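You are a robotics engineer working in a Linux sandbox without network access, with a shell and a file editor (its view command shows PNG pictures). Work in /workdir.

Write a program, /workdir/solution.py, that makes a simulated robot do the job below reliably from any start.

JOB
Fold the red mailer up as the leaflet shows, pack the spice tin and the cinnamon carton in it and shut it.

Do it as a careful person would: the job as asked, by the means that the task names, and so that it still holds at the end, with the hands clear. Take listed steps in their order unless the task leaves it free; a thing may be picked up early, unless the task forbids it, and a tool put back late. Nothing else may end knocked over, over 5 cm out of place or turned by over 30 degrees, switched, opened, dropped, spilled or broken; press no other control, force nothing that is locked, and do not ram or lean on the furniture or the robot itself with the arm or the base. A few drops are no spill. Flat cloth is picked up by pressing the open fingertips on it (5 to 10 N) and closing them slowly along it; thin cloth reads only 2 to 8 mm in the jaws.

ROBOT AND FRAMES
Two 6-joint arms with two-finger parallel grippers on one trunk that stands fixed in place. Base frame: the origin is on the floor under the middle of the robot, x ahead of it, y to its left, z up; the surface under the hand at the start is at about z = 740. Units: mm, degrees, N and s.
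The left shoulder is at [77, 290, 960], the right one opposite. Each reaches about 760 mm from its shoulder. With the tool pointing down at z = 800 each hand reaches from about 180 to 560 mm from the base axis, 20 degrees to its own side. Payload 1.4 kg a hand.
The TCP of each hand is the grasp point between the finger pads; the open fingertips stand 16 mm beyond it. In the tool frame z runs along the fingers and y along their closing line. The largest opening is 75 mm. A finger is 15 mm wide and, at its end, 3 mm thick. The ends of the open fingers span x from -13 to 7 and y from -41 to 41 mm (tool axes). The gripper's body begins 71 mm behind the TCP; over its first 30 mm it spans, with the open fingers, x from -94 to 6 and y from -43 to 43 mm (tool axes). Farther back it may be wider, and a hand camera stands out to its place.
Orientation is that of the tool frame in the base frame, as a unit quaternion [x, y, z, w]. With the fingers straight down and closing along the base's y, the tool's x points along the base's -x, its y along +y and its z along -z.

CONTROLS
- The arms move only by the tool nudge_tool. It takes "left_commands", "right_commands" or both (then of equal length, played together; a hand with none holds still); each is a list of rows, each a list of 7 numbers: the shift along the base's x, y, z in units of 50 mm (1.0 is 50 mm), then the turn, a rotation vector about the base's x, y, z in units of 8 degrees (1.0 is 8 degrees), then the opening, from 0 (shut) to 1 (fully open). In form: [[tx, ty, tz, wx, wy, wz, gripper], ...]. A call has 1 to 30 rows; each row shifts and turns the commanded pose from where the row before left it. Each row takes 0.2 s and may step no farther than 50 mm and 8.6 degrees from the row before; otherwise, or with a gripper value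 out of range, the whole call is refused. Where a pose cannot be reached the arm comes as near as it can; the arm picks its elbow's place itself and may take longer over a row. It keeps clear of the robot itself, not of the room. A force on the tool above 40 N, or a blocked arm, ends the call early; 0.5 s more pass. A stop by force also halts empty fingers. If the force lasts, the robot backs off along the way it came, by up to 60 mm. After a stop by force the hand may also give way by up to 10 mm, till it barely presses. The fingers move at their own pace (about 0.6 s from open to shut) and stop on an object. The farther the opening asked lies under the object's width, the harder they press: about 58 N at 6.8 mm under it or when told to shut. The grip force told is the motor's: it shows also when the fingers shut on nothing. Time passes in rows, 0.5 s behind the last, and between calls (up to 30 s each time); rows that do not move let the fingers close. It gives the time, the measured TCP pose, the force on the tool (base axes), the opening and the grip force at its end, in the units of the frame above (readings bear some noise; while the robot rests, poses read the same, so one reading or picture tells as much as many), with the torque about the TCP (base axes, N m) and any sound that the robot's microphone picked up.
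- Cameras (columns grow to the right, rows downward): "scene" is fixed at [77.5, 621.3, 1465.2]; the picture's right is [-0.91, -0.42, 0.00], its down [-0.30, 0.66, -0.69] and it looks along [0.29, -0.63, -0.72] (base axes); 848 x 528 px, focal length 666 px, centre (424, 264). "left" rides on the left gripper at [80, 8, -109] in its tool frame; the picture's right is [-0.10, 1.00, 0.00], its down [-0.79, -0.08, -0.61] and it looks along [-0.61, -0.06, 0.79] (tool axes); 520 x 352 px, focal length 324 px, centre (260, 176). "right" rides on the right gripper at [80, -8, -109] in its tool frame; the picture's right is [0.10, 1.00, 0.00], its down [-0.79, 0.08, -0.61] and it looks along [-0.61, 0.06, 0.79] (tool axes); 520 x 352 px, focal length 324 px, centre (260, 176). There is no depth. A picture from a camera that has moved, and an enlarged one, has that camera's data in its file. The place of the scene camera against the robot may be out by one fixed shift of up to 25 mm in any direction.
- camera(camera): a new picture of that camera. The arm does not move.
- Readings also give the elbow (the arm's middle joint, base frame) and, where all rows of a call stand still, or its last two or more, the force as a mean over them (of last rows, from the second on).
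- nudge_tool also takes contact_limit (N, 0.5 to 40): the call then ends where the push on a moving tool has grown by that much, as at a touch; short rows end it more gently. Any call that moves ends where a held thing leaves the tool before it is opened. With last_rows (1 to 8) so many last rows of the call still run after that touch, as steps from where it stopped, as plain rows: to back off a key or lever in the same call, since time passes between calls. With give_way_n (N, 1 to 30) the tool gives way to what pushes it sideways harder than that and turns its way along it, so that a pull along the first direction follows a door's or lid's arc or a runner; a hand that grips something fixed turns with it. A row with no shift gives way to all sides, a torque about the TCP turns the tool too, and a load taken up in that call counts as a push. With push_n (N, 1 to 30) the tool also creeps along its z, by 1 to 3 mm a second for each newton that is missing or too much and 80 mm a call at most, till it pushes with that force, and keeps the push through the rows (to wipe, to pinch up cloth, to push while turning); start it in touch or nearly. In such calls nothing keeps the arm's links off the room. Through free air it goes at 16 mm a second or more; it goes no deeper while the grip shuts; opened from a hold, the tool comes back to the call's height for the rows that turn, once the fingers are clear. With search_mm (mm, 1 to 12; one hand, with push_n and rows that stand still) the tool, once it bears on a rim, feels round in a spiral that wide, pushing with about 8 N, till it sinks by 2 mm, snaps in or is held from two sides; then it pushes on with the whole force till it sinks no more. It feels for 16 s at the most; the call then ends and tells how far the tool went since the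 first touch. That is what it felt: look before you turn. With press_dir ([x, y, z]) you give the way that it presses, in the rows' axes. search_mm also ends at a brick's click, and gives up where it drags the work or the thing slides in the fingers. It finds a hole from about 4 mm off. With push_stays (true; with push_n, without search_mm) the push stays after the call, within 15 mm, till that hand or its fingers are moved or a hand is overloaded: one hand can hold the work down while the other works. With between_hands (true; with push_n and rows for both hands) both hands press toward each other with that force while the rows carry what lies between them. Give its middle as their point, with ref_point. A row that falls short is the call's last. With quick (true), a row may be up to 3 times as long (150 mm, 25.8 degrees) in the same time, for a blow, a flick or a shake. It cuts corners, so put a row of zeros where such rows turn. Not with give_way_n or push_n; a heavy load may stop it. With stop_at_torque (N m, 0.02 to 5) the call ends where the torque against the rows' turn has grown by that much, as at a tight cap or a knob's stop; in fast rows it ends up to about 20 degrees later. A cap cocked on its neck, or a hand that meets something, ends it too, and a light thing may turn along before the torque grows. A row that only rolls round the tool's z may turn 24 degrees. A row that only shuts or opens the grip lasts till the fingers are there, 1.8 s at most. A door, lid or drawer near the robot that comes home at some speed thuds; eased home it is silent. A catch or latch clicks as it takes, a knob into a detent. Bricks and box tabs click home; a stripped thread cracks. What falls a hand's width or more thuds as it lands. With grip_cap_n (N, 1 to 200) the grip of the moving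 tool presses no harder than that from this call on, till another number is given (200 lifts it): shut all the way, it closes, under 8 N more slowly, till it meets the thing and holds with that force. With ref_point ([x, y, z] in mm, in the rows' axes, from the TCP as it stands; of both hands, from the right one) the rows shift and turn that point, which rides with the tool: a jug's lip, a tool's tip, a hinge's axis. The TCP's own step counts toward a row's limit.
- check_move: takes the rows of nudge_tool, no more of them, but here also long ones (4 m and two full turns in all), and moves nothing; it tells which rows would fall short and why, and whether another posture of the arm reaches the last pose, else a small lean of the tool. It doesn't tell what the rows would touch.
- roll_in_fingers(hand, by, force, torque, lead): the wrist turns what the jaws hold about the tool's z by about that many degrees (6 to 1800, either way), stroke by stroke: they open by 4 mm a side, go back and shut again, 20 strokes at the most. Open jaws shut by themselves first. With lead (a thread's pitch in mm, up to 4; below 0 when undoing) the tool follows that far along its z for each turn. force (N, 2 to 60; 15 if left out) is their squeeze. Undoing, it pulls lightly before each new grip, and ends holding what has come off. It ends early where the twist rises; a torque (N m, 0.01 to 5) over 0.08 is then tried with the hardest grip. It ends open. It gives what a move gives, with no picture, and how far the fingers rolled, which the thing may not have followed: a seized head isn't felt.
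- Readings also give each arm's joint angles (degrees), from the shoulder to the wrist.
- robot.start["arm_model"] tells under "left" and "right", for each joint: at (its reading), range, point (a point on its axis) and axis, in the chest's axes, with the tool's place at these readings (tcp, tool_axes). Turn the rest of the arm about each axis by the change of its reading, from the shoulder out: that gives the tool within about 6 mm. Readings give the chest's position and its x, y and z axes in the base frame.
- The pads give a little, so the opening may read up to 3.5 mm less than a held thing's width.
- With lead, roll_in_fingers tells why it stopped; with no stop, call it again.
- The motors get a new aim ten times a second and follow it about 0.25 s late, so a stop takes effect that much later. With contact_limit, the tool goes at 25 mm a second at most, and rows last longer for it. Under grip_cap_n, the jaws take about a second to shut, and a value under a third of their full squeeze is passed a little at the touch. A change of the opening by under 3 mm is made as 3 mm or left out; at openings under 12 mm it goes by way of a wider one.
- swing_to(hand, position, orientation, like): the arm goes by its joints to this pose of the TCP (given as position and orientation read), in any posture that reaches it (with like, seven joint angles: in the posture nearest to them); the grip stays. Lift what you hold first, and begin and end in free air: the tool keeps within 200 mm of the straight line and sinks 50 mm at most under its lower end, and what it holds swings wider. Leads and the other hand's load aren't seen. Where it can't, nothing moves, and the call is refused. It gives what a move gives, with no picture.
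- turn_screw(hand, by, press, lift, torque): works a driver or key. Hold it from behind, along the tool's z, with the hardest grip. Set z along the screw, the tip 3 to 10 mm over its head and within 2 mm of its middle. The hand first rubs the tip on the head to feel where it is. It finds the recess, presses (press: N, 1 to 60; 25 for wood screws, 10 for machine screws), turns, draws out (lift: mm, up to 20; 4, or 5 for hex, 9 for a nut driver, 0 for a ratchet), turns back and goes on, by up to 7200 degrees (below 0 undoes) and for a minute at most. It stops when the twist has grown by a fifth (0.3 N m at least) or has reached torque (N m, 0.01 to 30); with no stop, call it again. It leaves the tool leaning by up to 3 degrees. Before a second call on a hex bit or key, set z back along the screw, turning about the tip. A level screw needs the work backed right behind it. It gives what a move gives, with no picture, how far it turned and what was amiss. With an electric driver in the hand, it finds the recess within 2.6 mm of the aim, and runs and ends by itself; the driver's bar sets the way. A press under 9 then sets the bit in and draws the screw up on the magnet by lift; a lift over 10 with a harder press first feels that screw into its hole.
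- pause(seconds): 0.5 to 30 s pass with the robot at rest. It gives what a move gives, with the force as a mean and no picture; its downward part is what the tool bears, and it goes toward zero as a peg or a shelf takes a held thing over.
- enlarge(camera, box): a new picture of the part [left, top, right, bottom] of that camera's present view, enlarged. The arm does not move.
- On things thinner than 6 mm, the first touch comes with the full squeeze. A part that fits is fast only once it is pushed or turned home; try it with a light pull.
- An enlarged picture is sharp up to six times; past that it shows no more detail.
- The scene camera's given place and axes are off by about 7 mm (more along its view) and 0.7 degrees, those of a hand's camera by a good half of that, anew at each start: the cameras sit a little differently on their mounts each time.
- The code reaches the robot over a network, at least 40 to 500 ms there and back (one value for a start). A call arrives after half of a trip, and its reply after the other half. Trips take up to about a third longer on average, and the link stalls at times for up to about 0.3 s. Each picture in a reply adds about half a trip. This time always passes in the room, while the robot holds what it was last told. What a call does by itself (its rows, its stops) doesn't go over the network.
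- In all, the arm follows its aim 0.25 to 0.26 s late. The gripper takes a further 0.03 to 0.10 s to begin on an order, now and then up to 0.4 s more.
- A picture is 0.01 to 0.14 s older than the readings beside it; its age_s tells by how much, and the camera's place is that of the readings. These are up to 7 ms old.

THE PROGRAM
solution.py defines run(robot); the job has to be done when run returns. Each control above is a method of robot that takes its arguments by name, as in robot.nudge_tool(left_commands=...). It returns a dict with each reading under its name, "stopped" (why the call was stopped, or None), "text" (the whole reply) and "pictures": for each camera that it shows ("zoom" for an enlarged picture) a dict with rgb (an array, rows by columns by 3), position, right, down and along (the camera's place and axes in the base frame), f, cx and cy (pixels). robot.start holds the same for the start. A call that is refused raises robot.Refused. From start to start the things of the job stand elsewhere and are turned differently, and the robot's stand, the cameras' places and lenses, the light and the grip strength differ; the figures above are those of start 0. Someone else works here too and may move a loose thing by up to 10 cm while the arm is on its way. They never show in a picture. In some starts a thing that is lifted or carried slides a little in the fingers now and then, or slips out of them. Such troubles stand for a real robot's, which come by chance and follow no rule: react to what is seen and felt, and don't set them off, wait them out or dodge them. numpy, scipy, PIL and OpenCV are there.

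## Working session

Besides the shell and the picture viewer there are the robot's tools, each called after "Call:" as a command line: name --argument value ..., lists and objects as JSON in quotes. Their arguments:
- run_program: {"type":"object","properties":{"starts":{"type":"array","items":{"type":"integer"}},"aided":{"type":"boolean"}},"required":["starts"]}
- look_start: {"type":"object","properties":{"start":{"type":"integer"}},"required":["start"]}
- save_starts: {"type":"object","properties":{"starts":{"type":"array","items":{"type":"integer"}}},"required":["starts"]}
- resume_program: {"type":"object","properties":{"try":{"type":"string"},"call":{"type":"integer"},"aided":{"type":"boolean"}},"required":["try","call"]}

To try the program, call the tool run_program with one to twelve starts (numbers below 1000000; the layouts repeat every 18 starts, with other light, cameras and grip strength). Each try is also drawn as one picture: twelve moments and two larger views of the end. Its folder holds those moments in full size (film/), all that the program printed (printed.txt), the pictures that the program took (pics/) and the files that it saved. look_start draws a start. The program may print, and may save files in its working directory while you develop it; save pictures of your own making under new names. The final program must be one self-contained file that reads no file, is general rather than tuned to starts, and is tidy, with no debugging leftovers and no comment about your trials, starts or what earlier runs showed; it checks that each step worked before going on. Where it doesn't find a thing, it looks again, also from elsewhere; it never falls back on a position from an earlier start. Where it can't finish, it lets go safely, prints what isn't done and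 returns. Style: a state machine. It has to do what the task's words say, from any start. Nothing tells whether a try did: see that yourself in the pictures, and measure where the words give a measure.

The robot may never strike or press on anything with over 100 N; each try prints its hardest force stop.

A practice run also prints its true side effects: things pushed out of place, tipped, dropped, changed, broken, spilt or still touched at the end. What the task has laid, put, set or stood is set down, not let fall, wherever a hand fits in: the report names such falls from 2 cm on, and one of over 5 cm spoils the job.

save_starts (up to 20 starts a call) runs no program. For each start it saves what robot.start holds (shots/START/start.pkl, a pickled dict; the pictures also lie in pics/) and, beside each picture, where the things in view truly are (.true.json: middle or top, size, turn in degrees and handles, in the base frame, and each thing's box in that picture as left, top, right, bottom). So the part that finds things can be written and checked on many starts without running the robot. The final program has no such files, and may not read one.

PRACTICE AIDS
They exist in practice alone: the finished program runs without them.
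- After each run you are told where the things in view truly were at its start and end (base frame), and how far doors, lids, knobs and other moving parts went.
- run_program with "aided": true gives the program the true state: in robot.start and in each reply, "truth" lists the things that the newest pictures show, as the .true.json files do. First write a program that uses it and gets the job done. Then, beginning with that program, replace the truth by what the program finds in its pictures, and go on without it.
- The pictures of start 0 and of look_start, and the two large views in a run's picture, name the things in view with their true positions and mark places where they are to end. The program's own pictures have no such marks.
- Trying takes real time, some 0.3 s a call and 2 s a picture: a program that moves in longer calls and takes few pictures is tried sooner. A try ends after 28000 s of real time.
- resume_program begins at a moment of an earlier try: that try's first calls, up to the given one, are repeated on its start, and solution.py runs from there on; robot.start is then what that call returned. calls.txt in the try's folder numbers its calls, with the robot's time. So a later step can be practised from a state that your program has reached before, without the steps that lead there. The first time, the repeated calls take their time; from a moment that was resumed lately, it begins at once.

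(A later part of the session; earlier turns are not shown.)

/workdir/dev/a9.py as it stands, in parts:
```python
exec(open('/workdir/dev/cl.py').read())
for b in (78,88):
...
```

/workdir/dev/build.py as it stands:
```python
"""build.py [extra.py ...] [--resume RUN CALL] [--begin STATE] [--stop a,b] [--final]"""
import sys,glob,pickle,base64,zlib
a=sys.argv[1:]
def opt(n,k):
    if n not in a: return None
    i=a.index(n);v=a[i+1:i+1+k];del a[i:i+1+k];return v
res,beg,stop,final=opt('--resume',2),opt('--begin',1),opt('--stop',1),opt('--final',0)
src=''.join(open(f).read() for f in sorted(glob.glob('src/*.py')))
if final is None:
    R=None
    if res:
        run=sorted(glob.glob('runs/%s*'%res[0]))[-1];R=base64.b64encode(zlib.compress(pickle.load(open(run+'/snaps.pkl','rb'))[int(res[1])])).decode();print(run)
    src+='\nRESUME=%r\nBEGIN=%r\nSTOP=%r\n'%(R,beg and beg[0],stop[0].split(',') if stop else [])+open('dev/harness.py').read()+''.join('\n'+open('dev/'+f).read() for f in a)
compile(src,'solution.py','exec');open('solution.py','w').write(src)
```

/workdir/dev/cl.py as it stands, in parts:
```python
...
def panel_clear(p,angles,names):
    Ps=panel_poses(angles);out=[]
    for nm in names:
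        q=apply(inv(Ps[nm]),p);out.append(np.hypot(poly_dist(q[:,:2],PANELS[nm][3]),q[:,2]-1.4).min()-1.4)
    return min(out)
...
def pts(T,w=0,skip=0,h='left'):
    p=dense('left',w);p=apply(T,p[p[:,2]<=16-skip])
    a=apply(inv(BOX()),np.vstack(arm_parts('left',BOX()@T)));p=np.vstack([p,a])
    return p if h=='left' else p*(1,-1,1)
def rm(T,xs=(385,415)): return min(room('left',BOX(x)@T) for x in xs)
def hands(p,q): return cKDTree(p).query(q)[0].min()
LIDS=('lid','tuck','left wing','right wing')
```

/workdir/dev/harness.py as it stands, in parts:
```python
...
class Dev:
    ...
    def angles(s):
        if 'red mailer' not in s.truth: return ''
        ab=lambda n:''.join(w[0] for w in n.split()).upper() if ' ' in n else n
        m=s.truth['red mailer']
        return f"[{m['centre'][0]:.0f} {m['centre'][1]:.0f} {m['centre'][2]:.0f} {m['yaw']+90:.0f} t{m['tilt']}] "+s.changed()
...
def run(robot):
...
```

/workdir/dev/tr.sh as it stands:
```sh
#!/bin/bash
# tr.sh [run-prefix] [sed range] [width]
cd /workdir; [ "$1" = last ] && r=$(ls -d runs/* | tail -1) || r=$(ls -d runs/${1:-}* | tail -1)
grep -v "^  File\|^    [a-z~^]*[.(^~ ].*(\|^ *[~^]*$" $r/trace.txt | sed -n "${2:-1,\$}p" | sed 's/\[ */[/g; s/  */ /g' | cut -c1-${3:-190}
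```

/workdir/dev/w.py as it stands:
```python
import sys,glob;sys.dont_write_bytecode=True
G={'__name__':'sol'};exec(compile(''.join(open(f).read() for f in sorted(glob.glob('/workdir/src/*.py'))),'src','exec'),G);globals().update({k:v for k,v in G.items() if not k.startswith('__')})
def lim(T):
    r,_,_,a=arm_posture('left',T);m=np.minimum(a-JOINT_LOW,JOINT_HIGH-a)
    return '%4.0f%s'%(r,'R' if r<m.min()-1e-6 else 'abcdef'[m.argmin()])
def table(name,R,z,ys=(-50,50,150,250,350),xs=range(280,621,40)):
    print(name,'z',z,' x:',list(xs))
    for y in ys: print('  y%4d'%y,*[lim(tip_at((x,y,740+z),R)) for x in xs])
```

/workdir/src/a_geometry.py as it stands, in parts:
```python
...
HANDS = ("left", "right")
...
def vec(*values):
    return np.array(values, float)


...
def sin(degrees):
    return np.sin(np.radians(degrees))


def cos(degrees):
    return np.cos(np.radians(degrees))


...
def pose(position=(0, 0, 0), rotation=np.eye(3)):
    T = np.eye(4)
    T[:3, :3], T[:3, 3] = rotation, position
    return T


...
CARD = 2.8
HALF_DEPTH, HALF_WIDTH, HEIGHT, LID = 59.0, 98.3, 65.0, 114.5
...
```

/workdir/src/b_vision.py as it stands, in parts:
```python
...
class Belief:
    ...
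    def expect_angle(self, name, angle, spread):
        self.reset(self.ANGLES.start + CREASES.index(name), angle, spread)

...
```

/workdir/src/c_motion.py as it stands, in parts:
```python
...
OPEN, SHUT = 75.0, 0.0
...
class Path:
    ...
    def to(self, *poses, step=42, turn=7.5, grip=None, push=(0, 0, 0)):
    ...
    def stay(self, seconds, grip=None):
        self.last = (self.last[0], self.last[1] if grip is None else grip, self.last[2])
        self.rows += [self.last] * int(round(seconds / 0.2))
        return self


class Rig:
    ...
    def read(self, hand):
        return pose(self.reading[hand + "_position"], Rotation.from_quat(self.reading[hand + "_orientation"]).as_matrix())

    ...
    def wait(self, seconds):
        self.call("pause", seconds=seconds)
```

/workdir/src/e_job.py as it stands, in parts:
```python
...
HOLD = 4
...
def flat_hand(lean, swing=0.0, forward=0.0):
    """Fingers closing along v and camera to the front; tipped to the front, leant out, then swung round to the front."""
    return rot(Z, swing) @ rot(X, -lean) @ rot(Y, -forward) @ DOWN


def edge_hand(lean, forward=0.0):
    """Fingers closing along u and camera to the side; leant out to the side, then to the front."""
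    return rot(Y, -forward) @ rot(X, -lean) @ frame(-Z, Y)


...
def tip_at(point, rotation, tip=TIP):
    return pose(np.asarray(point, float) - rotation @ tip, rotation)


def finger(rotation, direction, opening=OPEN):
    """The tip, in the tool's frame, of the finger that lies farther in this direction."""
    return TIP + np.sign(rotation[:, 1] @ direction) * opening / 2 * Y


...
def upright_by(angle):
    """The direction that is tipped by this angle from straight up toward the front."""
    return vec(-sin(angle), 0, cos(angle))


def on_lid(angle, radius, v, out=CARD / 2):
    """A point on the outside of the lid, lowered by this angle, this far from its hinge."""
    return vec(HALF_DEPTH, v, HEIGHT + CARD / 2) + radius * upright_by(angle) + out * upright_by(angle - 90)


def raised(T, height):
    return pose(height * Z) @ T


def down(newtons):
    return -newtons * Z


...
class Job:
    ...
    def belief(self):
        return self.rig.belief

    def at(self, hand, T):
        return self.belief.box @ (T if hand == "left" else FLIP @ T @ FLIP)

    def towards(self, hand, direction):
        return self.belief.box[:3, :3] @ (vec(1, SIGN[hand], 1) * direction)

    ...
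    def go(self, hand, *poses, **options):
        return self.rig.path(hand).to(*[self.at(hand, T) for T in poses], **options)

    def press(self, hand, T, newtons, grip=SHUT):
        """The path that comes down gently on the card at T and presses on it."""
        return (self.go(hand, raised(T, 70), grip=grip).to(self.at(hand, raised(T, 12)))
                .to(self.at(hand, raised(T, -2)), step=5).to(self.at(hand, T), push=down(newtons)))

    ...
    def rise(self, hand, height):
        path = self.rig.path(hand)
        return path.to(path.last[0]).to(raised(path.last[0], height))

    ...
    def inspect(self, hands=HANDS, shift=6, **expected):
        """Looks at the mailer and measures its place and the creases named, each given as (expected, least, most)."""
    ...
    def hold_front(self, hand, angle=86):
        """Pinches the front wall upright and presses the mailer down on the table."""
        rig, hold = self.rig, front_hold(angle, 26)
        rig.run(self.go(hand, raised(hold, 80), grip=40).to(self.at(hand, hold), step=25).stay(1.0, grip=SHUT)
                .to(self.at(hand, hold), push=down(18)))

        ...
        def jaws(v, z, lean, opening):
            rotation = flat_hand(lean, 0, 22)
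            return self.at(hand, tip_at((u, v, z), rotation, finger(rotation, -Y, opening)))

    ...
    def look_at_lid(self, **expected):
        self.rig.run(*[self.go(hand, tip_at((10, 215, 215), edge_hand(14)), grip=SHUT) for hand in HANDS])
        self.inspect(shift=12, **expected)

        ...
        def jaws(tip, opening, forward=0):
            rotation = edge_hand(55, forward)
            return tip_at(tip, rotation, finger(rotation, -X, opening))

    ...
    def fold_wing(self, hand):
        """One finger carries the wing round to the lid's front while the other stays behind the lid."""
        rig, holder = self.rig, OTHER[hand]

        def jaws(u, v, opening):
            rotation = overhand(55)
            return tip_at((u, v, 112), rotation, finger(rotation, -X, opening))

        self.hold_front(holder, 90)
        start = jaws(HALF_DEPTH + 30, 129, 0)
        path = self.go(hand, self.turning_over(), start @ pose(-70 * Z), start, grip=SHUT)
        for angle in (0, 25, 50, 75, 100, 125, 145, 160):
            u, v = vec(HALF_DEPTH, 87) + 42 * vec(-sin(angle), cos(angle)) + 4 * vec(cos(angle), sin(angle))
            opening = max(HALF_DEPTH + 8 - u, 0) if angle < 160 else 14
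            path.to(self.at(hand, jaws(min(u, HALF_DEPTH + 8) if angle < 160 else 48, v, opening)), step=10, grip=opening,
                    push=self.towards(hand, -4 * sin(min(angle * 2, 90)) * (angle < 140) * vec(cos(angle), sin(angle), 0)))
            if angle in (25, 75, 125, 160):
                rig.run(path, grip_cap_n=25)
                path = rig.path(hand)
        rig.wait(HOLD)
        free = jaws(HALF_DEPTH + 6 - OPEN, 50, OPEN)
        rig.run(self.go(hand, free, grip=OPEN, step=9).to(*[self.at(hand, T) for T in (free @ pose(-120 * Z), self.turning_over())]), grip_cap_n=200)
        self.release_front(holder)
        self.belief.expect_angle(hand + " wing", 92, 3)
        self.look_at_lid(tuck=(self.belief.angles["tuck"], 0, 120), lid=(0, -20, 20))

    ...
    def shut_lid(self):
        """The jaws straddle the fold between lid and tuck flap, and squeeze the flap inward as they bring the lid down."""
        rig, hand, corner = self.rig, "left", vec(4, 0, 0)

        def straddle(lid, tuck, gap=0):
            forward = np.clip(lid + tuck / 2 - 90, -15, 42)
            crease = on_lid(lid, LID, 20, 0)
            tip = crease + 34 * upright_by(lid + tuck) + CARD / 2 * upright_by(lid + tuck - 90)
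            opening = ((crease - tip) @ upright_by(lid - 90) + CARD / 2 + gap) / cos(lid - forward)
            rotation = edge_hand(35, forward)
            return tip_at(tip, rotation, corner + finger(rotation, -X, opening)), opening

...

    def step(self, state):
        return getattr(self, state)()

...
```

```bash
cd /workdir; python3 - <<'E'
import re
s=open('src/e_job.py').read()
s=s.replace('''            return tip_at((u, v, 112), rotation, finger(rotation, -X, opening))

        self.hold_front(holder, 90)
        start = jaws(HALF_DEPTH + 30, 129, 0)''','''            return tip_at((u, v, 116), rotation, finger(rotation, -X, opening))

        self.hold_front(holder, 90)
        self.inspect([hand], 5, lid=(0, -12, 12))
        start = jaws(HALF_DEPTH + 30, 125, 0)''')
s=s.replace("u, v = vec(HALF_DEPTH, 87) + 42 * vec(-sin(angle), cos(angle))","u, v = vec(HALF_DEPTH, 87) + np.interp(angle, (25, 60, 100, 140), (38, 35, 35, 42)) * vec(-sin(angle), cos(angle))")
s=s.replace('''        self.belief.expect_angle(hand + " wing", 92, 3)
        self.look_at_lid(tuck=(self.belief.angles["tuck"], 0, 120), lid=(0, -20, 20))''','''        self.look_at_lid(tuck=(self.belief.angles["tuck"], 0, 120), lid=(0, -20, 20), **{hand + " wing": (92, 0, 120)})''')
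open('src/e_job.py','w').write(s)
E
python3 dev/build.py --resume 054 158
```

```text
runs/054_start0
```

Call:
resume_program --try "054_start0" --call 158 --aided true

```text
start 0: the program ran to its end; ended at 538 s after 41 calls; force stops 0; side effects: none; picture: runs/055_start0/film.png
truly, at the start (base frame, mm): red mailer middle [329.0, -13.0, 741.0], turned -80.0 degrees; spice tin middle [394.0, 370.0, 750.0], turned -121.0 degrees; red mailer inside top [333.0, -12.0, 743.0], turned -80.0 degrees; cinnamon carton middle [460.0, -387.0, 750.0], turned -71.0 degrees; red mailer left outer wall middle [307.0, 116.0, 741.0], turned to -0.0 degrees (shut 90.0, open 0.0); red mailer left wall top middle [301.0, 152.0, 741.0], turned to 0.0 degrees (shut 90.0, open 0.0); red mailer left inner wall middle [295.0, 186.0, 741.0], turned to 0.0 degrees (shut 90.0, open 0.0); red mailer left back ear middle [398.0, 122.0, 741.0], turned to 0.0 degrees (shut 90.0, open 0.0); red mailer left front ear middle [220.0, 92.0, 741.0], turned to -0.0 degrees (shut 90.0, open 0.0); red mailer right outer wall middle [351.0, -142.0, 741.0], turned to -0.0 degrees (shut 90.0, open 0.0); red mailer right front ear middle [260.0, -148.0, 741.0], turned to -0.0 degrees (shut 90.0, open 0.0); red mailer right wall top middle [357.0, -177.0, 741.0], turned to 0.0 degrees (shut 90.0, open 0.0); red mailer right inner wall middle [363.0, -212.0, 741.0], turned to 0.0 degrees (shut 90.0, open 0.0); red mailer front wall middle [239.0, -28.0, 741.0], turned to 0.0 degrees (shut 90.0, open 0.0); red mailer back wall middle [420.0, 2.0, 741.0], turned to -0.0 degrees (shut 90.0, open 0.0); red mailer right back ear middle [438.0, -117.0, 741.0], turned to 0.0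 degrees (shut 90.0, open 0.0)
truly, at the end (base frame, mm): red mailer middle [488.0, -9.0, 741.0], turned -97.0 degrees; spice tin middle [394.0, 370.0, 750.0], turned -121.0 degrees; red mailer inside top [492.0, -10.0, 743.0], turned -97.0 degrees; red mailer tuck flap middle [451.0, -5.0, 901.0], turned to 50.7 degrees (shut 90.0, open 0.0); red mailer front wall middle [430.0, -2.0, 774.0], turned to 90.1 degrees (shut 90.0, open 0.0); red mailer lid middle [513.0, -12.0, 853.0], turned to 34.7 degrees (shut 90.0, open 0.0); red mailer left lid wing middle [503.0, 74.0, 840.0], turned to 95.8 degrees (shut 90.0, open 0.0); red mailer left front ear middle [467.0, 89.0, 773.0], turned to 89.5 degrees (shut 90.0, open 0.0); red mailer left wall top middle [500.0, 85.0, 807.0], turned to 82.8 degrees (shut 90.0, open 0.0); red mailer right lid wing middle [483.0, -94.0, 840.0], turned to 95.9 degrees (shut 90.0, open 0.0); red mailer left inner wall middle [499.0, 81.0, 775.0], turned to 96.5 degrees (shut 90.0, open 0.0); red mailer right wall top middle [477.0, -104.0, 807.0], turned to 81.9 degrees (shut 90.0, open 0.0); red mailer left outer wall middle [500.0, 88.0, 774.0], turned to 89.6 degrees (shut 90.0, open 0.0); red mailer right inner wall middle [477.0, -100.0, 775.0], turned to 97.4 degrees (shut 90.0, open 0.0); red mailer right outer wall middle [477.0, -107.0, 774.0], turned to 89.6 degrees (shut 90.0, open 0.0); red mailer back wall middle [546.0, -16.0, 774.0], turned to 91.0 degrees (shut 90.0, open 0.0)
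truly, parts that move: red mailer left outer wall turns from 90 (shut) to 0 (open) degrees: -0 at the start, -0 to 89.6 on the way, 89.6 at the end; red mailer left wall top turns from 90 (shut) to 0 (open) degrees: 0 at the start, 0 to 82.8 on the way, 82.8 at the end; red mailer left inner wall turns from 90 (shut) to 0 (open) degrees: 0 at the start, 0 to 96.6 on the way, 96.5 at the end; red mailer left back ear turns from 90 (shut) to 0 (open) degrees: 0 at the start, 0 to 0 on the way, 0 at the end; red mailer left front ear turns from 90 (shut) to 0 (open) degrees: -0 at the start, -0 to 89.5 on the way, 89.5 at the end; red mailer right outer wall turns from 90 (shut) to 0 (open) degrees: -0 at the start, -0 to 89.6 on the way, 89.6 at the end; red mailer right front ear turns from 90 (shut) to 0 (open) degrees: -0 at the start, -0 to 89.5 on the way, 89.5 at the end; red mailer right wall top turns from 90 (shut) to 0 (open) degrees: 0 at the start, 0 to 81.9 on the way, 81.9 at the end
```

```bash
cd /workdir; dev/tr.sh 055 '1,200' 200
```

```text
--- left_wing @158
159 414.0 hold_front r:[-56 -58 25] lag[-3 0 1] F[-1 -3 21] w2 [400 3 741 1 t0] BW=89 carton[460 -387 750 -71 0] FW=89 LBE=90 LFE=90 LIW=97 LLW=3 LOW=90 LWT=83 lid=-2 RBE=90 RFE=90 RIW=98 RLW=96 ROW=9
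160 0.0 camera left 
 fit 1.00/152 [401.7 -3. 0.5] f=91 b=89 l=-2 t=43 lfe=90 lbe=90 lw=3 lo=90 lt=90 li=90 rfe=90 rbe=90 rw=92 ro=90 rt=90 ri=90
161 421.2 fold_wing l:[64 124 115] lag[1 1 1] F[4 2 -2] w4 [400 3 741 1 t0] LLW=12
162 422.7 fold_wing l:[56 121 116] lag[1 2 0] F[5 1 0] w20 [400 3 741 1 t0] LLW=35
163 424.2 fold_wing l:[41 94 115] lag[6 6 1] F[4 3 -1] w41 [400 4 741 1 t0] LLW=88
164 425.8 fold_wing l:[46 64 119] lag[-1 4 -3] F[2 2 -1] w44 [400 3 742 0 t0] LLW=127
165 427.6 fold_wing l:[57 51 117] lag[-2 -2 -1] F[1 2 -1] w16 [400 3 741 0 t0] LLW=162
166 432.4 pause [400 3 741 0 t0] LLW=166
167 437.1 fold_wing l:[9 225 165] lag[1 0 0] F[3 0 1] w75 [399 5 742 1 t0] LLW=96 lid=-1
168 440.3 release_front r:[-61 -58 103] lag[-3 0 3] F[-1 1 -2] w40 [400 5 741 1 t0] TF=54
169 443.7 look_at_lid l:[10 215 214] lag[0 0 1] F[5 -1 1] w0 r:[12 -216 211] lag[-2 1 4] F[-4 -1 -2] w0 [400 5 741 1 t0] 
170 0.0 camera left 
171 0.0 camera right 
 fit 1.00/151 [400.4 -2.2 1. ] f=91 b=89 t=38 lfe=90 lbe=90 lw=92 lo=90 lt=90 li=90 rfe=90 rbe=90 rw=92 ro=90 rt=90 ri=90
 fit 1.00/159 [401.5 -2.8 1.1] f=91 b=89 t=36 lfe=90 lbe=90 lw=92 lo=90 lt=90 li=90 rfe=90 rbe=90 rw=92 ro=90 rt=90 ri=90
--- lower_lid @171
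172 446.8 lower_lid l:[30 72 215] lag[3 2 1] F[2 0 0] w75 [400 5 741 1 t0] 
173 449.8 lower_lid l:[30 6 118] lag[-4 -4 -4] F[2 2 6] w74 [409 -8 742 1 t0] lid=3 TF=89
174 451.1 lower_lid l:[33 7 114] lag[-10 -5 -1] F[0 1 11] w75 [409 -8 743 1 t2] TF=92
175 452.5 lower_lid l:[20 8 105] lag[-5 -6 0] F[0 0 14] w75 [409 -8 741 1 t0] lid=14
176 454.1 lower_lid l:[9 8 94] lag[-1 -6 1] F[0 -1 11] w75 [409 -9 742 1 t0] lid=27 TF=89
177 455.9 lower_lid l:[4 5 81] lag[-1 -4 3] F[1 0 6] w75 [411 -10 741 -1 t0] BW=91 lid=39
178 457.3 lower_lid l:[8 2 84] lag[-7 0 -12] F[-1 2 12] w74 [412 -11 741 -1 t0] FW=91 lid=43 TF=83
179 460.3 lower_lid l:[-33 75 188] lag[1 -1 0] F[1 -2 -2] w75 [402 -1 741 1 t0] lid=21 TF=54
180 462.1 look_at_lid l:[9 217 216] lag[1 -2 -1] F[-7 2 -3] w0 r:[12 -216 212] lag[-2 1 3] F[-3 0 -1] w0 [402 -1 741 1 t0] 
181 0.0 camera left 
182 0.0 camera right 
 fit 1.00/174 [402.3 -11.3 0.8] f=91 b=90 l=30 t=40 lfe=90 lbe=90 lw=92 lo=90 lt=90 li=90 rfe=90 rbe=90 rw=92 ro=90 rt=90 ri=90
 fit 1.00/183 [403.8 -9. 1.1] f=91 b=90 l=30 t=40 lfe=90 lbe=90 lw=92 lo=90 lt=90 li=90 rfe=90 rbe=90 rw=92 ro=90 rt=90 ri=90
--- shut_lid @182
183 465.9 shut_lid l:[-12 16 185] lag[2 1 -2] F[3 -1 2] w40 [402 -1 741 1 t0] 
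184 468.3 shut_lid l:[-13 14 145] lag[6 3 -5] F[2 -2 4] w52 [451 -5 741 -1 t0] lid=52
185 470.1 shut_lid l:[-21 15 119] lag[2 2 3] F[5 -2 1] w43 [455 -4 741 -2 t0] lid=60
186 471.4 shut_lid l:[-27 17 105] lag[2 0 5] F[2 -1 2] w40 [455 -4 741 -2 t0] lid=64
187 472.7 shut_lid l:[-33 18 93] lag[3 -1 5] F[1 0 1] w40 [456 -4 741 -2 t0] lid=66
188 473.9 shut_lid l:[-37 18 84] lag[4 -2 6] F[0 1 4] w40 [457 -4 741 -2 t0] lid=69
189 0.0 camera right 
190 475.6 shut_lid l:[-48 21 80] lag[5 -4 9] F[-4 4 2] w50 [461 -5 741 -2 t0] lid=70 TF=56
191 476.9 shut_lid l:[-53 23 71] lag[9 -7 14] F[-4 2 1] w50 [464 -5 741 -3 t0] TF=62
192 479.1 shut_lid l:[-65 33 48] lag[19 -16 26] F[0 0 2] w50 [470 -6 741 -5 t0] lid=64 TF=65
193 481.5 shut_lid l:[-83 58 16] lag[37 -41 58] F[-1 -1 2] w50 [481 -7 741 -9 t0] lid=58 TF=64
194 483.8 shut_lid l:[-45 18 140] lag[-1 -1 4] F[-1 1 -3] w50 [488 -9 741 -7 t0] lid=35 TF=51
195 489.5 pause [488 -9 741 -7 t0] 
196 492.3 shut_lid l:[-63 35 46] lag[17 -18 27] F[1 0 2] w50 [488 -9 741 -7 t0] 
197 523.0 pause [488 -9 741 -7 t0] 
198 527.2 shut_lid l:[-38 16 105] lag[0 1 1] F[0 0 -2] w50 [488 -9 741 -7 t0] 
199 537.9 pause [488 -9 741 -7 t0] 
--- end @199
```

```bash
cd /workdir; for r in 051 052 053; do echo == $r; dev/tr.sh $r '1,200' 170 | grep -v "camera\|  fit" | tail -18; done
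```

```text
== 051
176 458.6 shut_lid l:[43 22 179] lag[2 -1 5] F[8 -3 1] w48 [392 2 741 2 t0] BW=90 carton[460 -387 750 -71 0] FW=90 LBE=90 LFE=90 LIW=96 LLW=97 LOW=90 LWT=83 RBE=90 RFE=90
177 461.5 shut_lid l:[48 22 150] lag[5 0 0] F[6 -2 5] w12 [383 1 743 2 t1] LLW=93 RLW=94 TF=165
178 463.9 shut_lid l:[48 22 150] lag[7 0 0] F[3 0 2] w6 [385 0 742 2 t0] TF=172
179 465.2 shut_lid l:[33 23 145] lag[8 -1 2] F[2 1 14] w6 [385 0 742 2 t0] lid=11
180 466.8 shut_lid l:[15 23 139] lag[9 -1 3] F[-1 3 14] w6 [385 0 742 2 t0] lid=23
181 468.3 shut_lid l:[6 22 126] lag[3 0 7] F[1 0 9] w6 [387 -1 749 2 t7] lid=45
182 469.8 shut_lid l:[-10 22 115] lag[8 0 7] F[-3 2 11] w6 [387 -1 744 2 t2] lid=51
183 471.1 shut_lid l:[-7 22 117] lag[4 0 3] F[-2 2 1] w6 [391 -1 741 2 t0] lid=48
184 473.0 shut_lid l:[-11 19 116] lag[-3 2 -5] F[0 1 3] w19 [391 -1 741 2 t0] lid=45 TF=154
185 474.4 shut_lid l:[-18 19 108] lag[-6 3 -8] F[-1 1 5] w30 [391 -1 741 2 t0] lid=49 TF=140
186 476.1 shut_lid l:[-24 18 98] lag[-6 3 -8] F[0 0 4] w36 [390 -1 741 2 t0] lid=55 TF=133
188 478.1 shut_lid l:[-36 18 93] lag[-5 3 -2] F[-2 3 2] w50 [390 -2 741 2 t0] lid=65 TF=105
189 479.5 shut_lid l:[-42 22 83] lag[-2 0 5] F[-3 -1 3] w50 [388 0 741 2 t0] lid=81 TF=103
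190 481.9 shut_lid l:[-45 23 69] lag[0 -1 4] F[1 1 11] w50 [386 3 741 2 t0] lid=92
191 484.2 shut_lid l:[-46 25 67] lag[0 -3 6] F[-2 1 23] w49 [386 3 741 2 t0] 
192 486.6 shut_lid l:[-45 22 141] lag[-1 0 2] F[1 0 -1] w50 [383 3 741 3 t0] lid=62 TF=105
193 492.3 pause [383 3 741 3 t0] 
--- end @193
== 052
182 470.5 lower_lid l:[-36 72 187] lag[0 2 0] F[2 -1 -2] w75 [264 -138 800 41 t90] 
183 472.5 look_at_lid l:[11 214 215] lag[-1 1 0] F[-6 1 -3] w0 r:[10 -215 214] lag[0 0 1] F[-2 0 -1] w0 [264 -138 800 41 t90] 
 fit 0.43/62 [312.9 -105.7 34.1] f=91 b=89 l=56 t=84 lfe=90 lbe=90 lw=92 lo=90 lt=90 li=90 rfe=90 rbe=90 rw=92 ro=90 rt=90 ri=90
 fit 0.23/39 [319.9 -100.7 33.3] f=91 b=89 l=56 t=83 lfe=90 lbe=90 lw=92 lo=90 lt=90 li=90 rfe=90 rbe=90 rw=92 ro=90 rt=90 ri=90
--- shut_lid @185
186 476.8 shut_lid l:[-32 14 129] lag[4 2 -9] F[-1 0 4] w61 [266 -143 800 42 t90] 
187 478.1 shut_lid l:[-37 3 131] lag[4 14 -27] F[1 6 11] w52 [277 -152 800 42 t90] 
188 479.7 shut_lid l:[-29 6 128] lag[10 11 -7] F[-3 -4 3] w42 [281 -144 800 40 t90] 
189 481.1 shut_lid l:[-31 4 131] lag[7 13 -22] F[0 5 10] w39 [284 -146 800 40 t90] 
190 482.4 shut_lid l:[-32 -1 134] lag[3 17 -36] F[0 5 14] w38 [284 -146 800 40 t90] 
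191 483.5 shut_lid l:[-34 -1 136] lag[1 18 -47] F[0 7 15] w38 [284 -146 800 40 t90] 
193 485.4 shut_lid l:[-53 -12 126] lag[11 29 -37] F[-1 3 10] w50 [278 -157 799 40 t79] 
194 486.8 shut_lid l:[-34 -15 123] lag[-10 32 -38] F[0 3 14] w50 [289 -156 800 40 t90] 
195 489.4 shut_lid l:[-37 -43 130] lag[0 0 0] F[0 0 1] w50 <stopped:stopped in row 7 (left hand): the arm was blocked (hand on something outsid> <stops so far:1> <stopped
Traceback (most recent call last):
<run_path>.Snag: a move ended early: stopped in row 7 (left hand): the arm was blocked (hand on something outside); the commanded pose is now the measured one
--- end @195
== 053
183 471.2 lower_lid l:[-31 73 191] lag[-1 0 -3] F[1 -2 -2] w75 [393 -2 741 1 t0] lid=21
184 473.0 look_at_lid l:[8 213 214] lag[2 2 1] F[-6 2 -2] w0 r:[10 -215 214] lag[0 0 1] F[-4 0 -1] w0 [393 -2 741 1 t0] 
 fit 0.96/168 [394.5 -12. 0.4] f=91 b=90 l=24 t=89 lfe=90 lbe=90 lw=92 lo=90 lt=90 li=90 rfe=90 rbe=90 rw=92 ro=90 rt=90 ri=90
 fit 1.00/183 [395.9 -9.7 0.7] f=91 b=90 l=23 t=90 lfe=90 lbe=90 lw=92 lo=90 lt=90 li=90 rfe=90 rbe=90 rw=92 ro=90 rt=90 ri=90
--- shut_lid @186
187 476.7 shut_lid l:[7 17 164] lag[1 0 -1] F[0 0 1] w52 [393 -2 741 1 t0] 
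188 478.0 shut_lid l:[-1 18 146] lag[2 -1 3] F[5 -2 1] w49 [393 -2 741 1 t0] lid=27 TF=97
189 480.1 shut_lid l:[-24 19 118] lag[5 -2 4] F[5 -3 1] w42 [392 -2 741 1 t0] lid=48 TF=111
190 481.5 shut_lid l:[-31 19 102] lag[7 -2 7] F[2 -1 1] w38 [391 -2 741 1 t0] LLW=94 lid=58 TF=117
191 482.8 shut_lid l:[-36 18 91] lag[6 -2 7] F[4 -3 2] w38 [391 -2 741 1 t0] lid=66
192 484.5 shut_lid l:[-37 19 83] lag[5 -2 6] F[0 -1 5] w38 [392 -2 741 1 t0] lid=70
194 486.4 shut_lid l:[-40 19 85] lag[-2 -3 4] F[-3 2 2] w50 [392 -2 741 1 t0] lid=73 TF=103
195 487.7 shut_lid l:[-42 19 78] lag[-2 -2 7] F[-4 1 3] w50 [392 -2 741 1 t0] FW=90 lid=86 TF=95
196 489.9 shut_lid l:[-44 19 70] lag[-1 -2 4] F[1 0 12] w50 [391 -2 741 1 t0] lid=91 TF=93
197 492.3 shut_lid l:[-45 20 68] lag[0 -4 6] F[0 2 24] w50 [391 -2 741 1 t0] 
198 494.6 shut_lid l:[-42 16 142] lag[-3 0 1] F[0 0 -2] w50 [391 -2 741 1 t0] lid=74 TF=101
199 500.4 pause [391 -2 741 1 t0] 
--- end @199
```

```bash
cd /workdir; cat > dev/x8.py <<'E'
ABORT=False
def exp(self):
    rig,hand=self.rig,'left'
    def pressing(lid,r=80,forward=-8):
        rotation = edge_hand(35, forward)
        return tip_at(on_lid(lid, r, 20), rotation)
    rig.run(self.go(hand,pressing(55),grip=SHUT))
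    def cycle(fn):
        rig.run(self.go(hand, pressing(72), pressing(90), step=8, push=down(10)))
        fn()
        rig.run(self.go(hand, pressing(82), pressing(66), step=2))
        rig.wait(2)
    cycle(lambda:rig.wait(2))
    cycle(lambda:rig.wait(30))
    rig.wait(15)
    def iron():
        T=tip_at((HALF_DEPTH-3,20,HEIGHT+CARD),edge_hand(45,-25))
        rig.run(self.press('right',T,25));rig.wait(3)
        rig.run(self.go('right',pose((0,40,0))@T,step=8,push=down(15)))
        rig.run(self.rise('right',50))
    cycle(iron)
Job.exp=exp
E
python3 dev/build.py x8.py --resume 053 199 --begin exp
```

```text
runs/053_start0
```

Call:
resume_program --try "053_start0" --call 199 --aided true

```text
start 0: the program ran to its end; ended at 590 s after 17 calls; force stops 0; side effects: none; picture: runs/056_start0/film.png
truly, at the start (base frame, mm): red mailer middle [329.0, -13.0, 741.0], turned -80.0 degrees; spice tin middle [394.0, 370.0, 750.0], turned -121.0 degrees; red mailer inside top [333.0, -12.0, 743.0], turned -80.0 degrees; cinnamon carton middle [460.0, -387.0, 750.0], turned -71.0 degrees; red mailer left outer wall middle [307.0, 116.0, 741.0], turned to -0.0 degrees (shut 90.0, open 0.0); red mailer left wall top middle [301.0, 152.0, 741.0], turned to 0.0 degrees (shut 90.0, open 0.0); red mailer left inner wall middle [295.0, 186.0, 741.0], turned to 0.0 degrees (shut 90.0, open 0.0); red mailer left back ear middle [398.0, 122.0, 741.0], turned to 0.0 degrees (shut 90.0, open 0.0); red mailer left front ear middle [220.0, 92.0, 741.0], turned to -0.0 degrees (shut 90.0, open 0.0); red mailer right outer wall middle [351.0, -142.0, 741.0], turned to -0.0 degrees (shut 90.0, open 0.0); red mailer right front ear middle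 [260.0, -148.0, 741.0], turned to -0.0 degrees (shut 90.0, open 0.0); red mailer right wall top middle [357.0, -177.0, 741.0], turned to 0.0 degrees (shut 90.0, open 0.0); red mailer right inner wall middle [363.0, -212.0, 741.0], turned to 0.0 degrees (shut 90.0, open 0.0); red mailer front wall middle [239.0, -28.0, 741.0], turned to 0.0 degrees (shut 90.0, open 0.0); red mailer back wall middle [420.0, 2.0, 741.0], turned to -0.0 degrees (shut 90.0, open 0.0); red mailer right back ear middle [438.0, -117.0, 741.0], turned to 0.0 degrees (shut 90.0, open 0.0)
truly, at the end (base frame, mm): red mailer middle [383.0, -3.0, 741.0], turned -91.0 degrees; spice tin middle [394.0, 370.0, 750.0], turned -121.0 degrees; red mailer lid middle [384.0, -3.0, 816.0], turned to 78.9 degrees (shut 90.0, open 0.0); red mailer tuck flap middle [327.0, -2.0, 797.0], turned to 98.8 degrees (shut 90.0, open 0.0); red mailer left wall top middle [384.0, 92.0, 807.0], turned to 82.8 degrees (shut 90.0, open 0.0); red mailer left lid wing middle [381.0, 82.0, 793.0], turned to 94.0 degrees (shut 90.0, open 0.0); red mailer front wall middle [324.0, -2.0, 774.0], turned to 89.3 degrees (shut 90.0, open 0.0); red mailer right wall top middle [381.0, -98.0, 807.0], turned to 82.0 degrees (shut 90.0, open 0.0); red mailer back wall middle [441.0, -4.0, 774.0], turned to 91.1 degrees (shut 90.0, open 0.0); red mailer left outer wall middle [384.0, 95.0, 774.0], turned to 89.6 degrees (shut 90.0, open 0.0); red mailer right lid wing middle [378.0, -88.0, 793.0], turned to 95.0 degrees (shut 90.0, open 0.0); red mailer right inner wall middle [381.0, -95.0, 775.0], turned to 97.3 degrees (shut 90.0, open 0.0); red mailer right outer wall middle [381.0, -102.0, 774.0], turned to 89.6 degrees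 (shut 90.0, open 0.0); leaflet middle [731.0, 0.0, 873.0], turned -90.0 degrees
truly, parts that move: red mailer left outer wall turns from 90 (shut) to 0 (open) degrees: -0 at the start, -0 to 89.6 on the way, 89.6 at the end; red mailer left wall top turns from 90 (shut) to 0 (open) degrees: 0 at the start, 0 to 82.8 on the way, 82.8 at the end; red mailer left inner wall turns from 90 (shut) to 0 (open) degrees: 0 at the start, 0 to 96.5 on the way, 96.5 at the end; red mailer left back ear turns from 90 (shut) to 0 (open) degrees: 0 at the start, 0 to 0 on the way, 0 at the end; red mailer left front ear turns from 90 (shut) to 0 (open) degrees: -0 at the start, -0 to -0 on the way, -0 at the end; red mailer right outer wall turns from 90 (shut) to 0 (open) degrees: -0 at the start, -0 to 89.6 on the way, 89.6 at the end; red mailer right front ear turns from 90 (shut) to 0 (open) degrees: -0 at the start, -0 to -0 on the way, -0 at the end; red mailer right wall top turns from 90 (shut) to 0 (open) degrees: 0 at the start, 0 to 82 on the way, 82 at the end
```

```bash
cd /workdir; dev/tr.sh last '1,200' 200
```

```text
--- exp @199
200 501.5 exp l:[-6 20 113] lag[1 0 0] F[-4 1 0] w0 [391 -2 741 1 t0] BW=91 carton[460 -387 750 -71 0] FW=89 LBE=90 LFE=90 LIW=96 LLW=94 LOW=90 LWT=83 lid=74 RBE=90 RFE=90 RIW=97 RLW=95 ROW=90 RWT=82 
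201 503.6 cycle l:[-25 29 66] lag[4 -9 1] F[3 3 15] w0 [387 0 741 2 t0] lid=91 TF=92
202 506.4 pause [387 0 741 2 t0] 
203 510.7 cycle l:[-16 21 97] lag[2 -1 4] F[-1 0 -1] w0 [388 -3 741 2 t0] lid=79 TF=99
204 513.5 pause [388 -3 741 2 t0] 
205 515.6 cycle l:[-29 30 66] lag[8 -10 1] F[2 1 14] w0 [387 0 741 2 t0] lid=91 TF=92
206 546.4 pause [387 -1 741 2 t0] 
207 550.7 cycle l:[-15 20 99] lag[2 0 1] F[2 -1 -1] w0 [387 -2 741 2 t0] lid=79 TF=99
208 553.4 pause [387 -2 741 2 t0] 
209 569.2 pause [387 -2 741 2 t0] 
210 571.4 cycle l:[-29 31 66] lag[8 -11 1] F[2 2 15] w0 [385 1 741 1 t0] lid=91 TF=92
211 575.8 iron r:[54 -47 3] lag[2 27 65] F[0 0 9] w0 [384 1 741 1 t0] 
212 579.5 pause [384 1 741 1 t0] 
213 581.3 iron r:[52 -78 6] lag[4 18 61] F[8 3 -2] w0 [382 -2 741 -1 t0] 
214 583.3 iron r:[59 -63 112] lag[-3 3 6] F[1 1 -1] w0 [382 -2 741 -1 t0] 
215 587.6 cycle l:[-15 20 98] lag[2 0 2] F[-1 0 -2] w0 [383 -3 741 -1 t0] lid=79 TF=99
216 590.4 pause [383 -3 741 -1 t0] 
--- end @216
```

```bash
cd /workdir; python3 - <<'E'
s=open('src/e_job.py').read()
a=s.index("        def straddle(lid, tuck, gap=0):");b=s.index("    def step(self, state):")
s=s[:a]+'''        def straddle(lid, tuck):
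            rotation = edge_hand(35, np.clip(lid + tuck / 2 - 90, -15, 42))
            tip = on_lid(lid, LID, 20, 0) + 34 * upright_by(lid + tuck) + CARD / 2 * upright_by(lid + tuck - 90)
            opening = 68 * cos(tuck / 2) + CARD * sin(tuck / 2)
            return tip_at(tip, rotation, corner + finger(rotation, -X, opening)), opening

        def pressing(lid, forward=-8):
            rotation = edge_hand(35, forward)
            return tip_at(on_lid(lid, 80, 20), rotation, corner + finger(rotation, X, 50))

        lid, tuck = 22, 54
        start, opening = straddle(lid, tuck)
        rig.run(self.go(hand, raised(start, 50), grip=opening).to(self.at(hand, raised(start, 8)), step=12))
        for lid, tuck, newtons in ((lid, tuck, 0), (35, 58, 1), (47, 64, 1), (50, 80, 1), (51, 96, 1), (52, 112, 1), (60, 112, 1), (68, 110, 2)):
            T, opening = straddle(lid, tuck)
            rig.run(self.go(hand, T, step=6, turn=4, grip=opening, push=down(newtons)), grip_cap_n=30)
        rig.run(self.go(hand, pressing(73, 10), grip=50, push=down(4)))
        rig.run(self.go(hand, pressing(82), step=6, push=down(6)))
        rig.run(self.go(hand, pressing(90), step=6, push=down(10)).stay(1.0))
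        rig.wait(HOLD)
        rig.run(self.go(hand, pressing(82), pressing(66), step=2), grip_cap_n=200)
        rig.wait(20)
        return None

'''+s[b:]
open('src/e_job.py','w').write(s)
E
python3 dev/build.py --resume 055 182
```

```text
runs/055_start0
```

Call:
resume_program --try "055_start0" --call 182 --aided true

```text
start 0: the program ran to its end; ended at 512 s after 15 calls; force stops 0; side effects: parcel lid is still touched; picture: runs/057_start0/film.png
truly, at the start (base frame, mm): red mailer middle [329.0, -13.0, 741.0], turned -80.0 degrees; spice tin middle [394.0, 370.0, 750.0], turned -121.0 degrees; red mailer inside top [333.0, -12.0, 743.0], turned -80.0 degrees; cinnamon carton middle [460.0, -387.0, 750.0], turned -71.0 degrees; red mailer left outer wall middle [307.0, 116.0, 741.0], turned to -0.0 degrees (shut 90.0, open 0.0); red mailer left wall top middle [301.0, 152.0, 741.0], turned to 0.0 degrees (shut 90.0, open 0.0); red mailer left inner wall middle [295.0, 186.0, 741.0], turned to 0.0 degrees (shut 90.0, open 0.0); red mailer left back ear middle [398.0, 122.0, 741.0], turned to 0.0 degrees (shut 90.0, open 0.0); red mailer left front ear middle [220.0, 92.0, 741.0], turned to -0.0 degrees (shut 90.0, open 0.0); red mailer right outer wall middle [351.0, -142.0, 741.0], turned to -0.0 degrees (shut 90.0, open 0.0); red mailer right front ear middle [260.0, -148.0, 741.0], turned to -0.0 degrees (shut 90.0, open 0.0); red mailer right wall top middle [357.0, -177.0, 741.0], turned to 0.0 degrees (shut 90.0, open 0.0); red mailer right inner wall middle [363.0, -212.0, 741.0], turned to 0.0 degrees (shut 90.0, open 0.0); red mailer front wall middle [239.0, -28.0, 741.0], turned to 0.0 degrees (shut 90.0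, open 0.0); red mailer back wall middle [420.0, 2.0, 741.0], turned to -0.0 degrees (shut 90.0, open 0.0); red mailer right back ear middle [438.0, -117.0, 741.0], turned to 0.0 degrees (shut 90.0, open 0.0)
truly, at the end (base frame, mm): red mailer middle [421.0, 0.0, 741.0], turned -89.0 degrees; spice tin middle [394.0, 370.0, 750.0], turned -121.0 degrees; red mailer inside top [425.0, 0.0, 743.0], turned -89.0 degrees; red mailer tuck flap middle [344.0, -1.0, 835.0], turned to 41.3 degrees (shut 90.0, open 0.0); red mailer lid middle [425.0, 0.0, 826.0], turned to 68.8 degrees (shut 90.0, open 0.0); red mailer front wall middle [363.0, -1.0, 774.0], turned to 90.6 degrees (shut 90.0, open 0.0); red mailer left lid wing middle [415.0, 85.0, 804.0], turned to 95.8 degrees (shut 90.0, open 0.0); red mailer left wall top middle [420.0, 95.0, 807.0], turned to 82.8 degrees (shut 90.0, open 0.0); red mailer right lid wing middle [418.0, -84.0, 804.0], turned to 95.9 degrees (shut 90.0, open 0.0); red mailer left outer wall middle [420.0, 99.0, 774.0], turned to 89.6 degrees (shut 90.0, open 0.0); red mailer right wall top middle [423.0, -95.0, 807.0], turned to 81.9 degrees (shut 90.0, open 0.0); red mailer back wall middle [480.0, 1.0, 774.0], turned to 91.2 degrees (shut 90.0, open 0.0); red mailer right front ear middle [391.0, -95.0, 772.0], turned to 89.5 degrees (shut 90.0, open 0.0); red mailer right inner wall middle [423.0, -91.0, 775.0], turned to 97.4 degrees (shut 90.0, open 0.0); red mailer right outer wall middle [423.0, -98.0, 774.0], turned to 89.6 degrees (shut 90.0, open 0.0); red mailer right back ear middle [455.0, -94.0, 772.0], turned to 89.5 degrees (shut 90.0, open 0.0)
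truly, parts that move: red mailer left outer wall turns from 90 (shut) to 0 (open) degrees: -0 at the start, -0 to 89.6 on the way, 89.6 at the end; red mailer left wall top turns from 90 (shut) to 0 (open) degrees: 0 at the start, 0 to 82.8 on the way, 82.8 at the end; red mailer left inner wall turns from 90 (shut) to 0 (open) degrees: 0 at the start, 0 to 96.6 on the way, 96.5 at the end; red mailer left back ear turns from 90 (shut) to 0 (open) degrees: 0 at the start, 0 to 0 on the way, 0 at the end; red mailer left front ear turns from 90 (shut) to 0 (open) degrees: -0 at the start, -0 to -0 on the way, -0 at the end; red mailer right outer wall turns from 90 (shut) to 0 (open) degrees: -0 at the start, -0 to 89.6 on the way, 89.6 at the end; red mailer right front ear turns from 90 (shut) to 0 (open) degrees: -0 at the start, -0 to 89.5 on the way, 89.5 at the end; red mailer right wall top turns from 90 (shut) to 0 (open) degrees: 0 at the start, 0 to 81.9 on the way, 81.9 at the end
```

```bash
cd /workdir; dev/tr.sh last '1,200' 150
```

```text
--- shut_lid @182
183 465.4 shut_lid l:[11 17 182] lag[3 0 2] F[5 -2 0] w62 [402 -1 741 1 t0] BW=91 carton[460 -387 750 -71 0] FW=90 LBE=90 LFE=90 LIW=96 LLW=96 LOW=90 
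184 466.6 shut_lid l:[10 17 176] lag[4 -1 1] F[8 -3 3] w62 [402 -1 741 1 t0] TF=57
185 468.6 shut_lid l:[-14 17 153] lag[3 0 2] F[1 1 1] w62 [402 -1 741 1 t0] lid=34 TF=62
186 470.3 shut_lid l:[-28 15 132] lag[0 2 -2] F[5 -2 1] w59 [402 -1 741 1 t0] lid=45 TF=67
187 471.7 shut_lid l:[-34 15 123] lag[5 2 -2] F[4 -1 2] w54 [402 -1 741 1 t0] lid=50 TF=71
188 473.0 shut_lid l:[-30 14 118] lag[3 3 -2] F[3 -2 2] w49 [413 -1 741 1 t0] lid=54
189 474.4 shut_lid l:[-26 15 114] lag[3 2 -1] F[3 -3 1] w40 [421 -2 741 1 t0] lid=59 TF=73
190 475.7 shut_lid l:[-32 13 102] lag[3 3 -1] F[3 -2 1] w40 [422 -2 741 1 t0] lid=66 TF=71
191 477.1 shut_lid l:[-38 15 87] lag[4 2 1] F[0 -1 4] w40 [423 -1 741 1 t0] lid=72 TF=69
192 478.6 shut_lid l:[-42 16 86] lag[-1 1 3] F[-1 0 2] w50 [424 -1 741 1 t0] lid=76 TF=54
193 480.0 shut_lid l:[-45 18 79] lag[0 -1 6] F[-4 1 4] w50 [422 2 741 1 t0] lid=86 TF=50
194 482.1 shut_lid l:[-45 18 76] lag[0 -1 -3] F[-1 2 12] w50 [422 2 741 1 t0] TF=39
195 486.8 pause [422 1 741 1 t0] 
196 491.2 shut_lid l:[-38 15 106] lag[0 1 -1] F[0 0 -2] w50 [421 0 741 1 t0] lid=70 TF=41
197 511.9 pause [421 0 741 1 t0] 
--- end @197
```

```bash
cd /workdir; python3 - <<'E'
s=open('src/e_job.py').read()
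s=s.replace("rotation = edge_hand(35, np.clip(lid + tuck / 2 - 90, -15, 42))\n            tip = on_lid(lid, LID, 20, 0) + 34","rotation = edge_hand(35, np.clip(lid + tuck / 2 - 95, -15, 42))\n            tip = on_lid(lid, LID, 5, 0) + 34")
s=s.replace('''        lid, tuck = 22, 54
        start, opening = straddle(lid, tuck)
        rig.run(self.go(hand, raised(start, 50), grip=opening).to(self.at(hand, raised(start, 8)), step=12))
        for lid, tuck, newtons in ((lid, tuck, 0), (35, 58, 1), (47, 64, 1), (50, 80, 1), (51, 96, 1), (52, 112, 1), (60, 112, 1), (68, 110, 2)):
            T, opening = straddle(lid, tuck)
            rig.run(self.go(hand, T, step=6, turn=4, grip=opening, push=down(newtons)), grip_cap_n=30)
''','''        def backing(u, v):
            return tip_at((u, v, 36), flat_hand(67))

        lid, tuck = 22, 54
        start, opening = straddle(lid, tuck)
        rig.run(self.go(holder, raised(backing(60, 205), 60), backing(95, 170), backing(80, -15), grip=SHUT),
                self.go(hand, raised(start, 50), grip=opening))
        rig.run(self.go(holder, backing(62, -15), step=5), self.go(hand, raised(start, 8), step=12))
        for lid, tuck, newtons in ((lid, tuck, 0), (35, 60, 0.5), (45, 70, 1.5), (47, 85, 2.5), (49, 100, 2), (52, 112, 1), (60, 112, 1), (68, 110, 1)):
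            T, opening = straddle(lid, tuck)
            rig.run(self.go(hand, T, step=6, turn=4, grip=opening, push=down(1) - self.towards(hand, newtons * upright_by(lid))), grip_cap_n=30)
''')
s=s.replace('rig, hand, corner = self.rig, "left", vec(4, 0, 0)','rig, hand, holder, corner = self.rig, "left", "right", vec(4, 0, 0)')
s=s.replace("on_lid(lid, 80, 20), rotation, corner","on_lid(lid, 80, 5), rotation, corner")
open('src/e_job.py','w').write(s)
E
python3 dev/build.py --resume 055 182
cat > /tmp/c1.py <<'E'
exec(open('/workdir/dev/cl.py').read())
corner=vec(4,0,0)
def straddle(lid, tuck):
    rotation = edge_hand(35, np.clip(lid + tuck / 2 - 95, -15, 42))
    tip = on_lid(lid, LID, 5, 0) + 34 * upright_by(lid + tuck) + CARD / 2 * upright_by(lid + tuck - 90)
    opening = 68 * cos(tuck / 2) + CARD * sin(tuck / 2)
    return tip_at(tip, rotation, corner + finger(rotation, -X, opening)), opening
def backing(u, v): return tip_at((u, v, 36), flat_hand(67))
base={'front':90,'back':90,**{f'{s} {n}':90 for s in HANDS for n in('outer','top','inner','wing','front ear','back ear')}}
for u,v in((95,170),(80,80),(80,-15),(62,-15)):
    T=backing(u,v);p=pts(T,0,0,'right')
    print(u,v,'room',rm(T),'table',p[:,2].min(),[round(panel_clear(p,{**base,'lid':21,'tuck':54},[n])) for n in('back','right outer','right wing','lid','tuck')])
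for l,t in((22,54),(45,70),(52,112),(68,110)):
    T,w=straddle(l,t);q=pts(T,w);print(l,t,rm(T),hands(p,q))
E
python3 /tmp/c1.py
```

```text
runs/055_start0
95 170 room 6.417974479378756 table 30.41189948011187 [79, 76, 93, 90, 175]
80 80 room 21.770003505212106 table 30.41189948011187 [16, 14, 28, 25, 104]
80 -15 room 26.320456620060444 table 30.41189948011187 [15, 3, 5, 16, 68]
62 -15 room 26.67656135263414 table 30.41189948011187 [0, 0, 4, -1, 60]
22 54 8.24548576385078 76.94417160954853
45 70 33.029383404267556 69.60803142597561
52 112 56.53840611781668 75.03874119486503
68 110 39.940626823001935 80.5214654176417
```

```bash
cd /workdir; sed -i 's/backing(95, 170), backing(80, -15)/backing(95, 150), backing(80, 2)/; s/backing(62, -15)/backing(63, 2)/; s/tip_at((u, v, 36), flat_hand(67))/tip_at((u, v, 42), flat_hand(67))/; s/on_lid(lid, LID, 5, 0)/on_lid(lid, LID, -8, 0)/; s/on_lid(lid, 80, 5)/on_lid(lid, 80, -5)/' src/e_job.py; sed -i 's/((95,170),(80,80),(80,-15),(62,-15))/((95,150),(80,80),(80,2),(63,2))/; s/LID, 5, 0/LID, -8, 0/; s/u, v, 36/u, v, 42/' /tmp/c1.py; python3 /tmp/c1.py; python3 dev/build.py --resume 055 182
```

```text
95 150 room 10.627271689489277 table 36.41189948011187 [61, 58, 73, 71, 159]
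80 80 room 21.770003505212106 table 36.41189948011187 [16, 14, 24, 21, 100]
80 2 room 25.29990049958337 table 36.41189948011187 [16, 14, 17, 16, 73]
63 2 room 25.57947848617173 table 36.41189948011187 [-1, -1, 1, -1, 61]
22 54 5.9166460614479774 74.86637591365263
45 70 31.338391324374697 71.0325108006874
52 112 58.66056166581596 77.63720615036623
68 110 42.298559703814504 80.42309650624289
runs/055_start0
```

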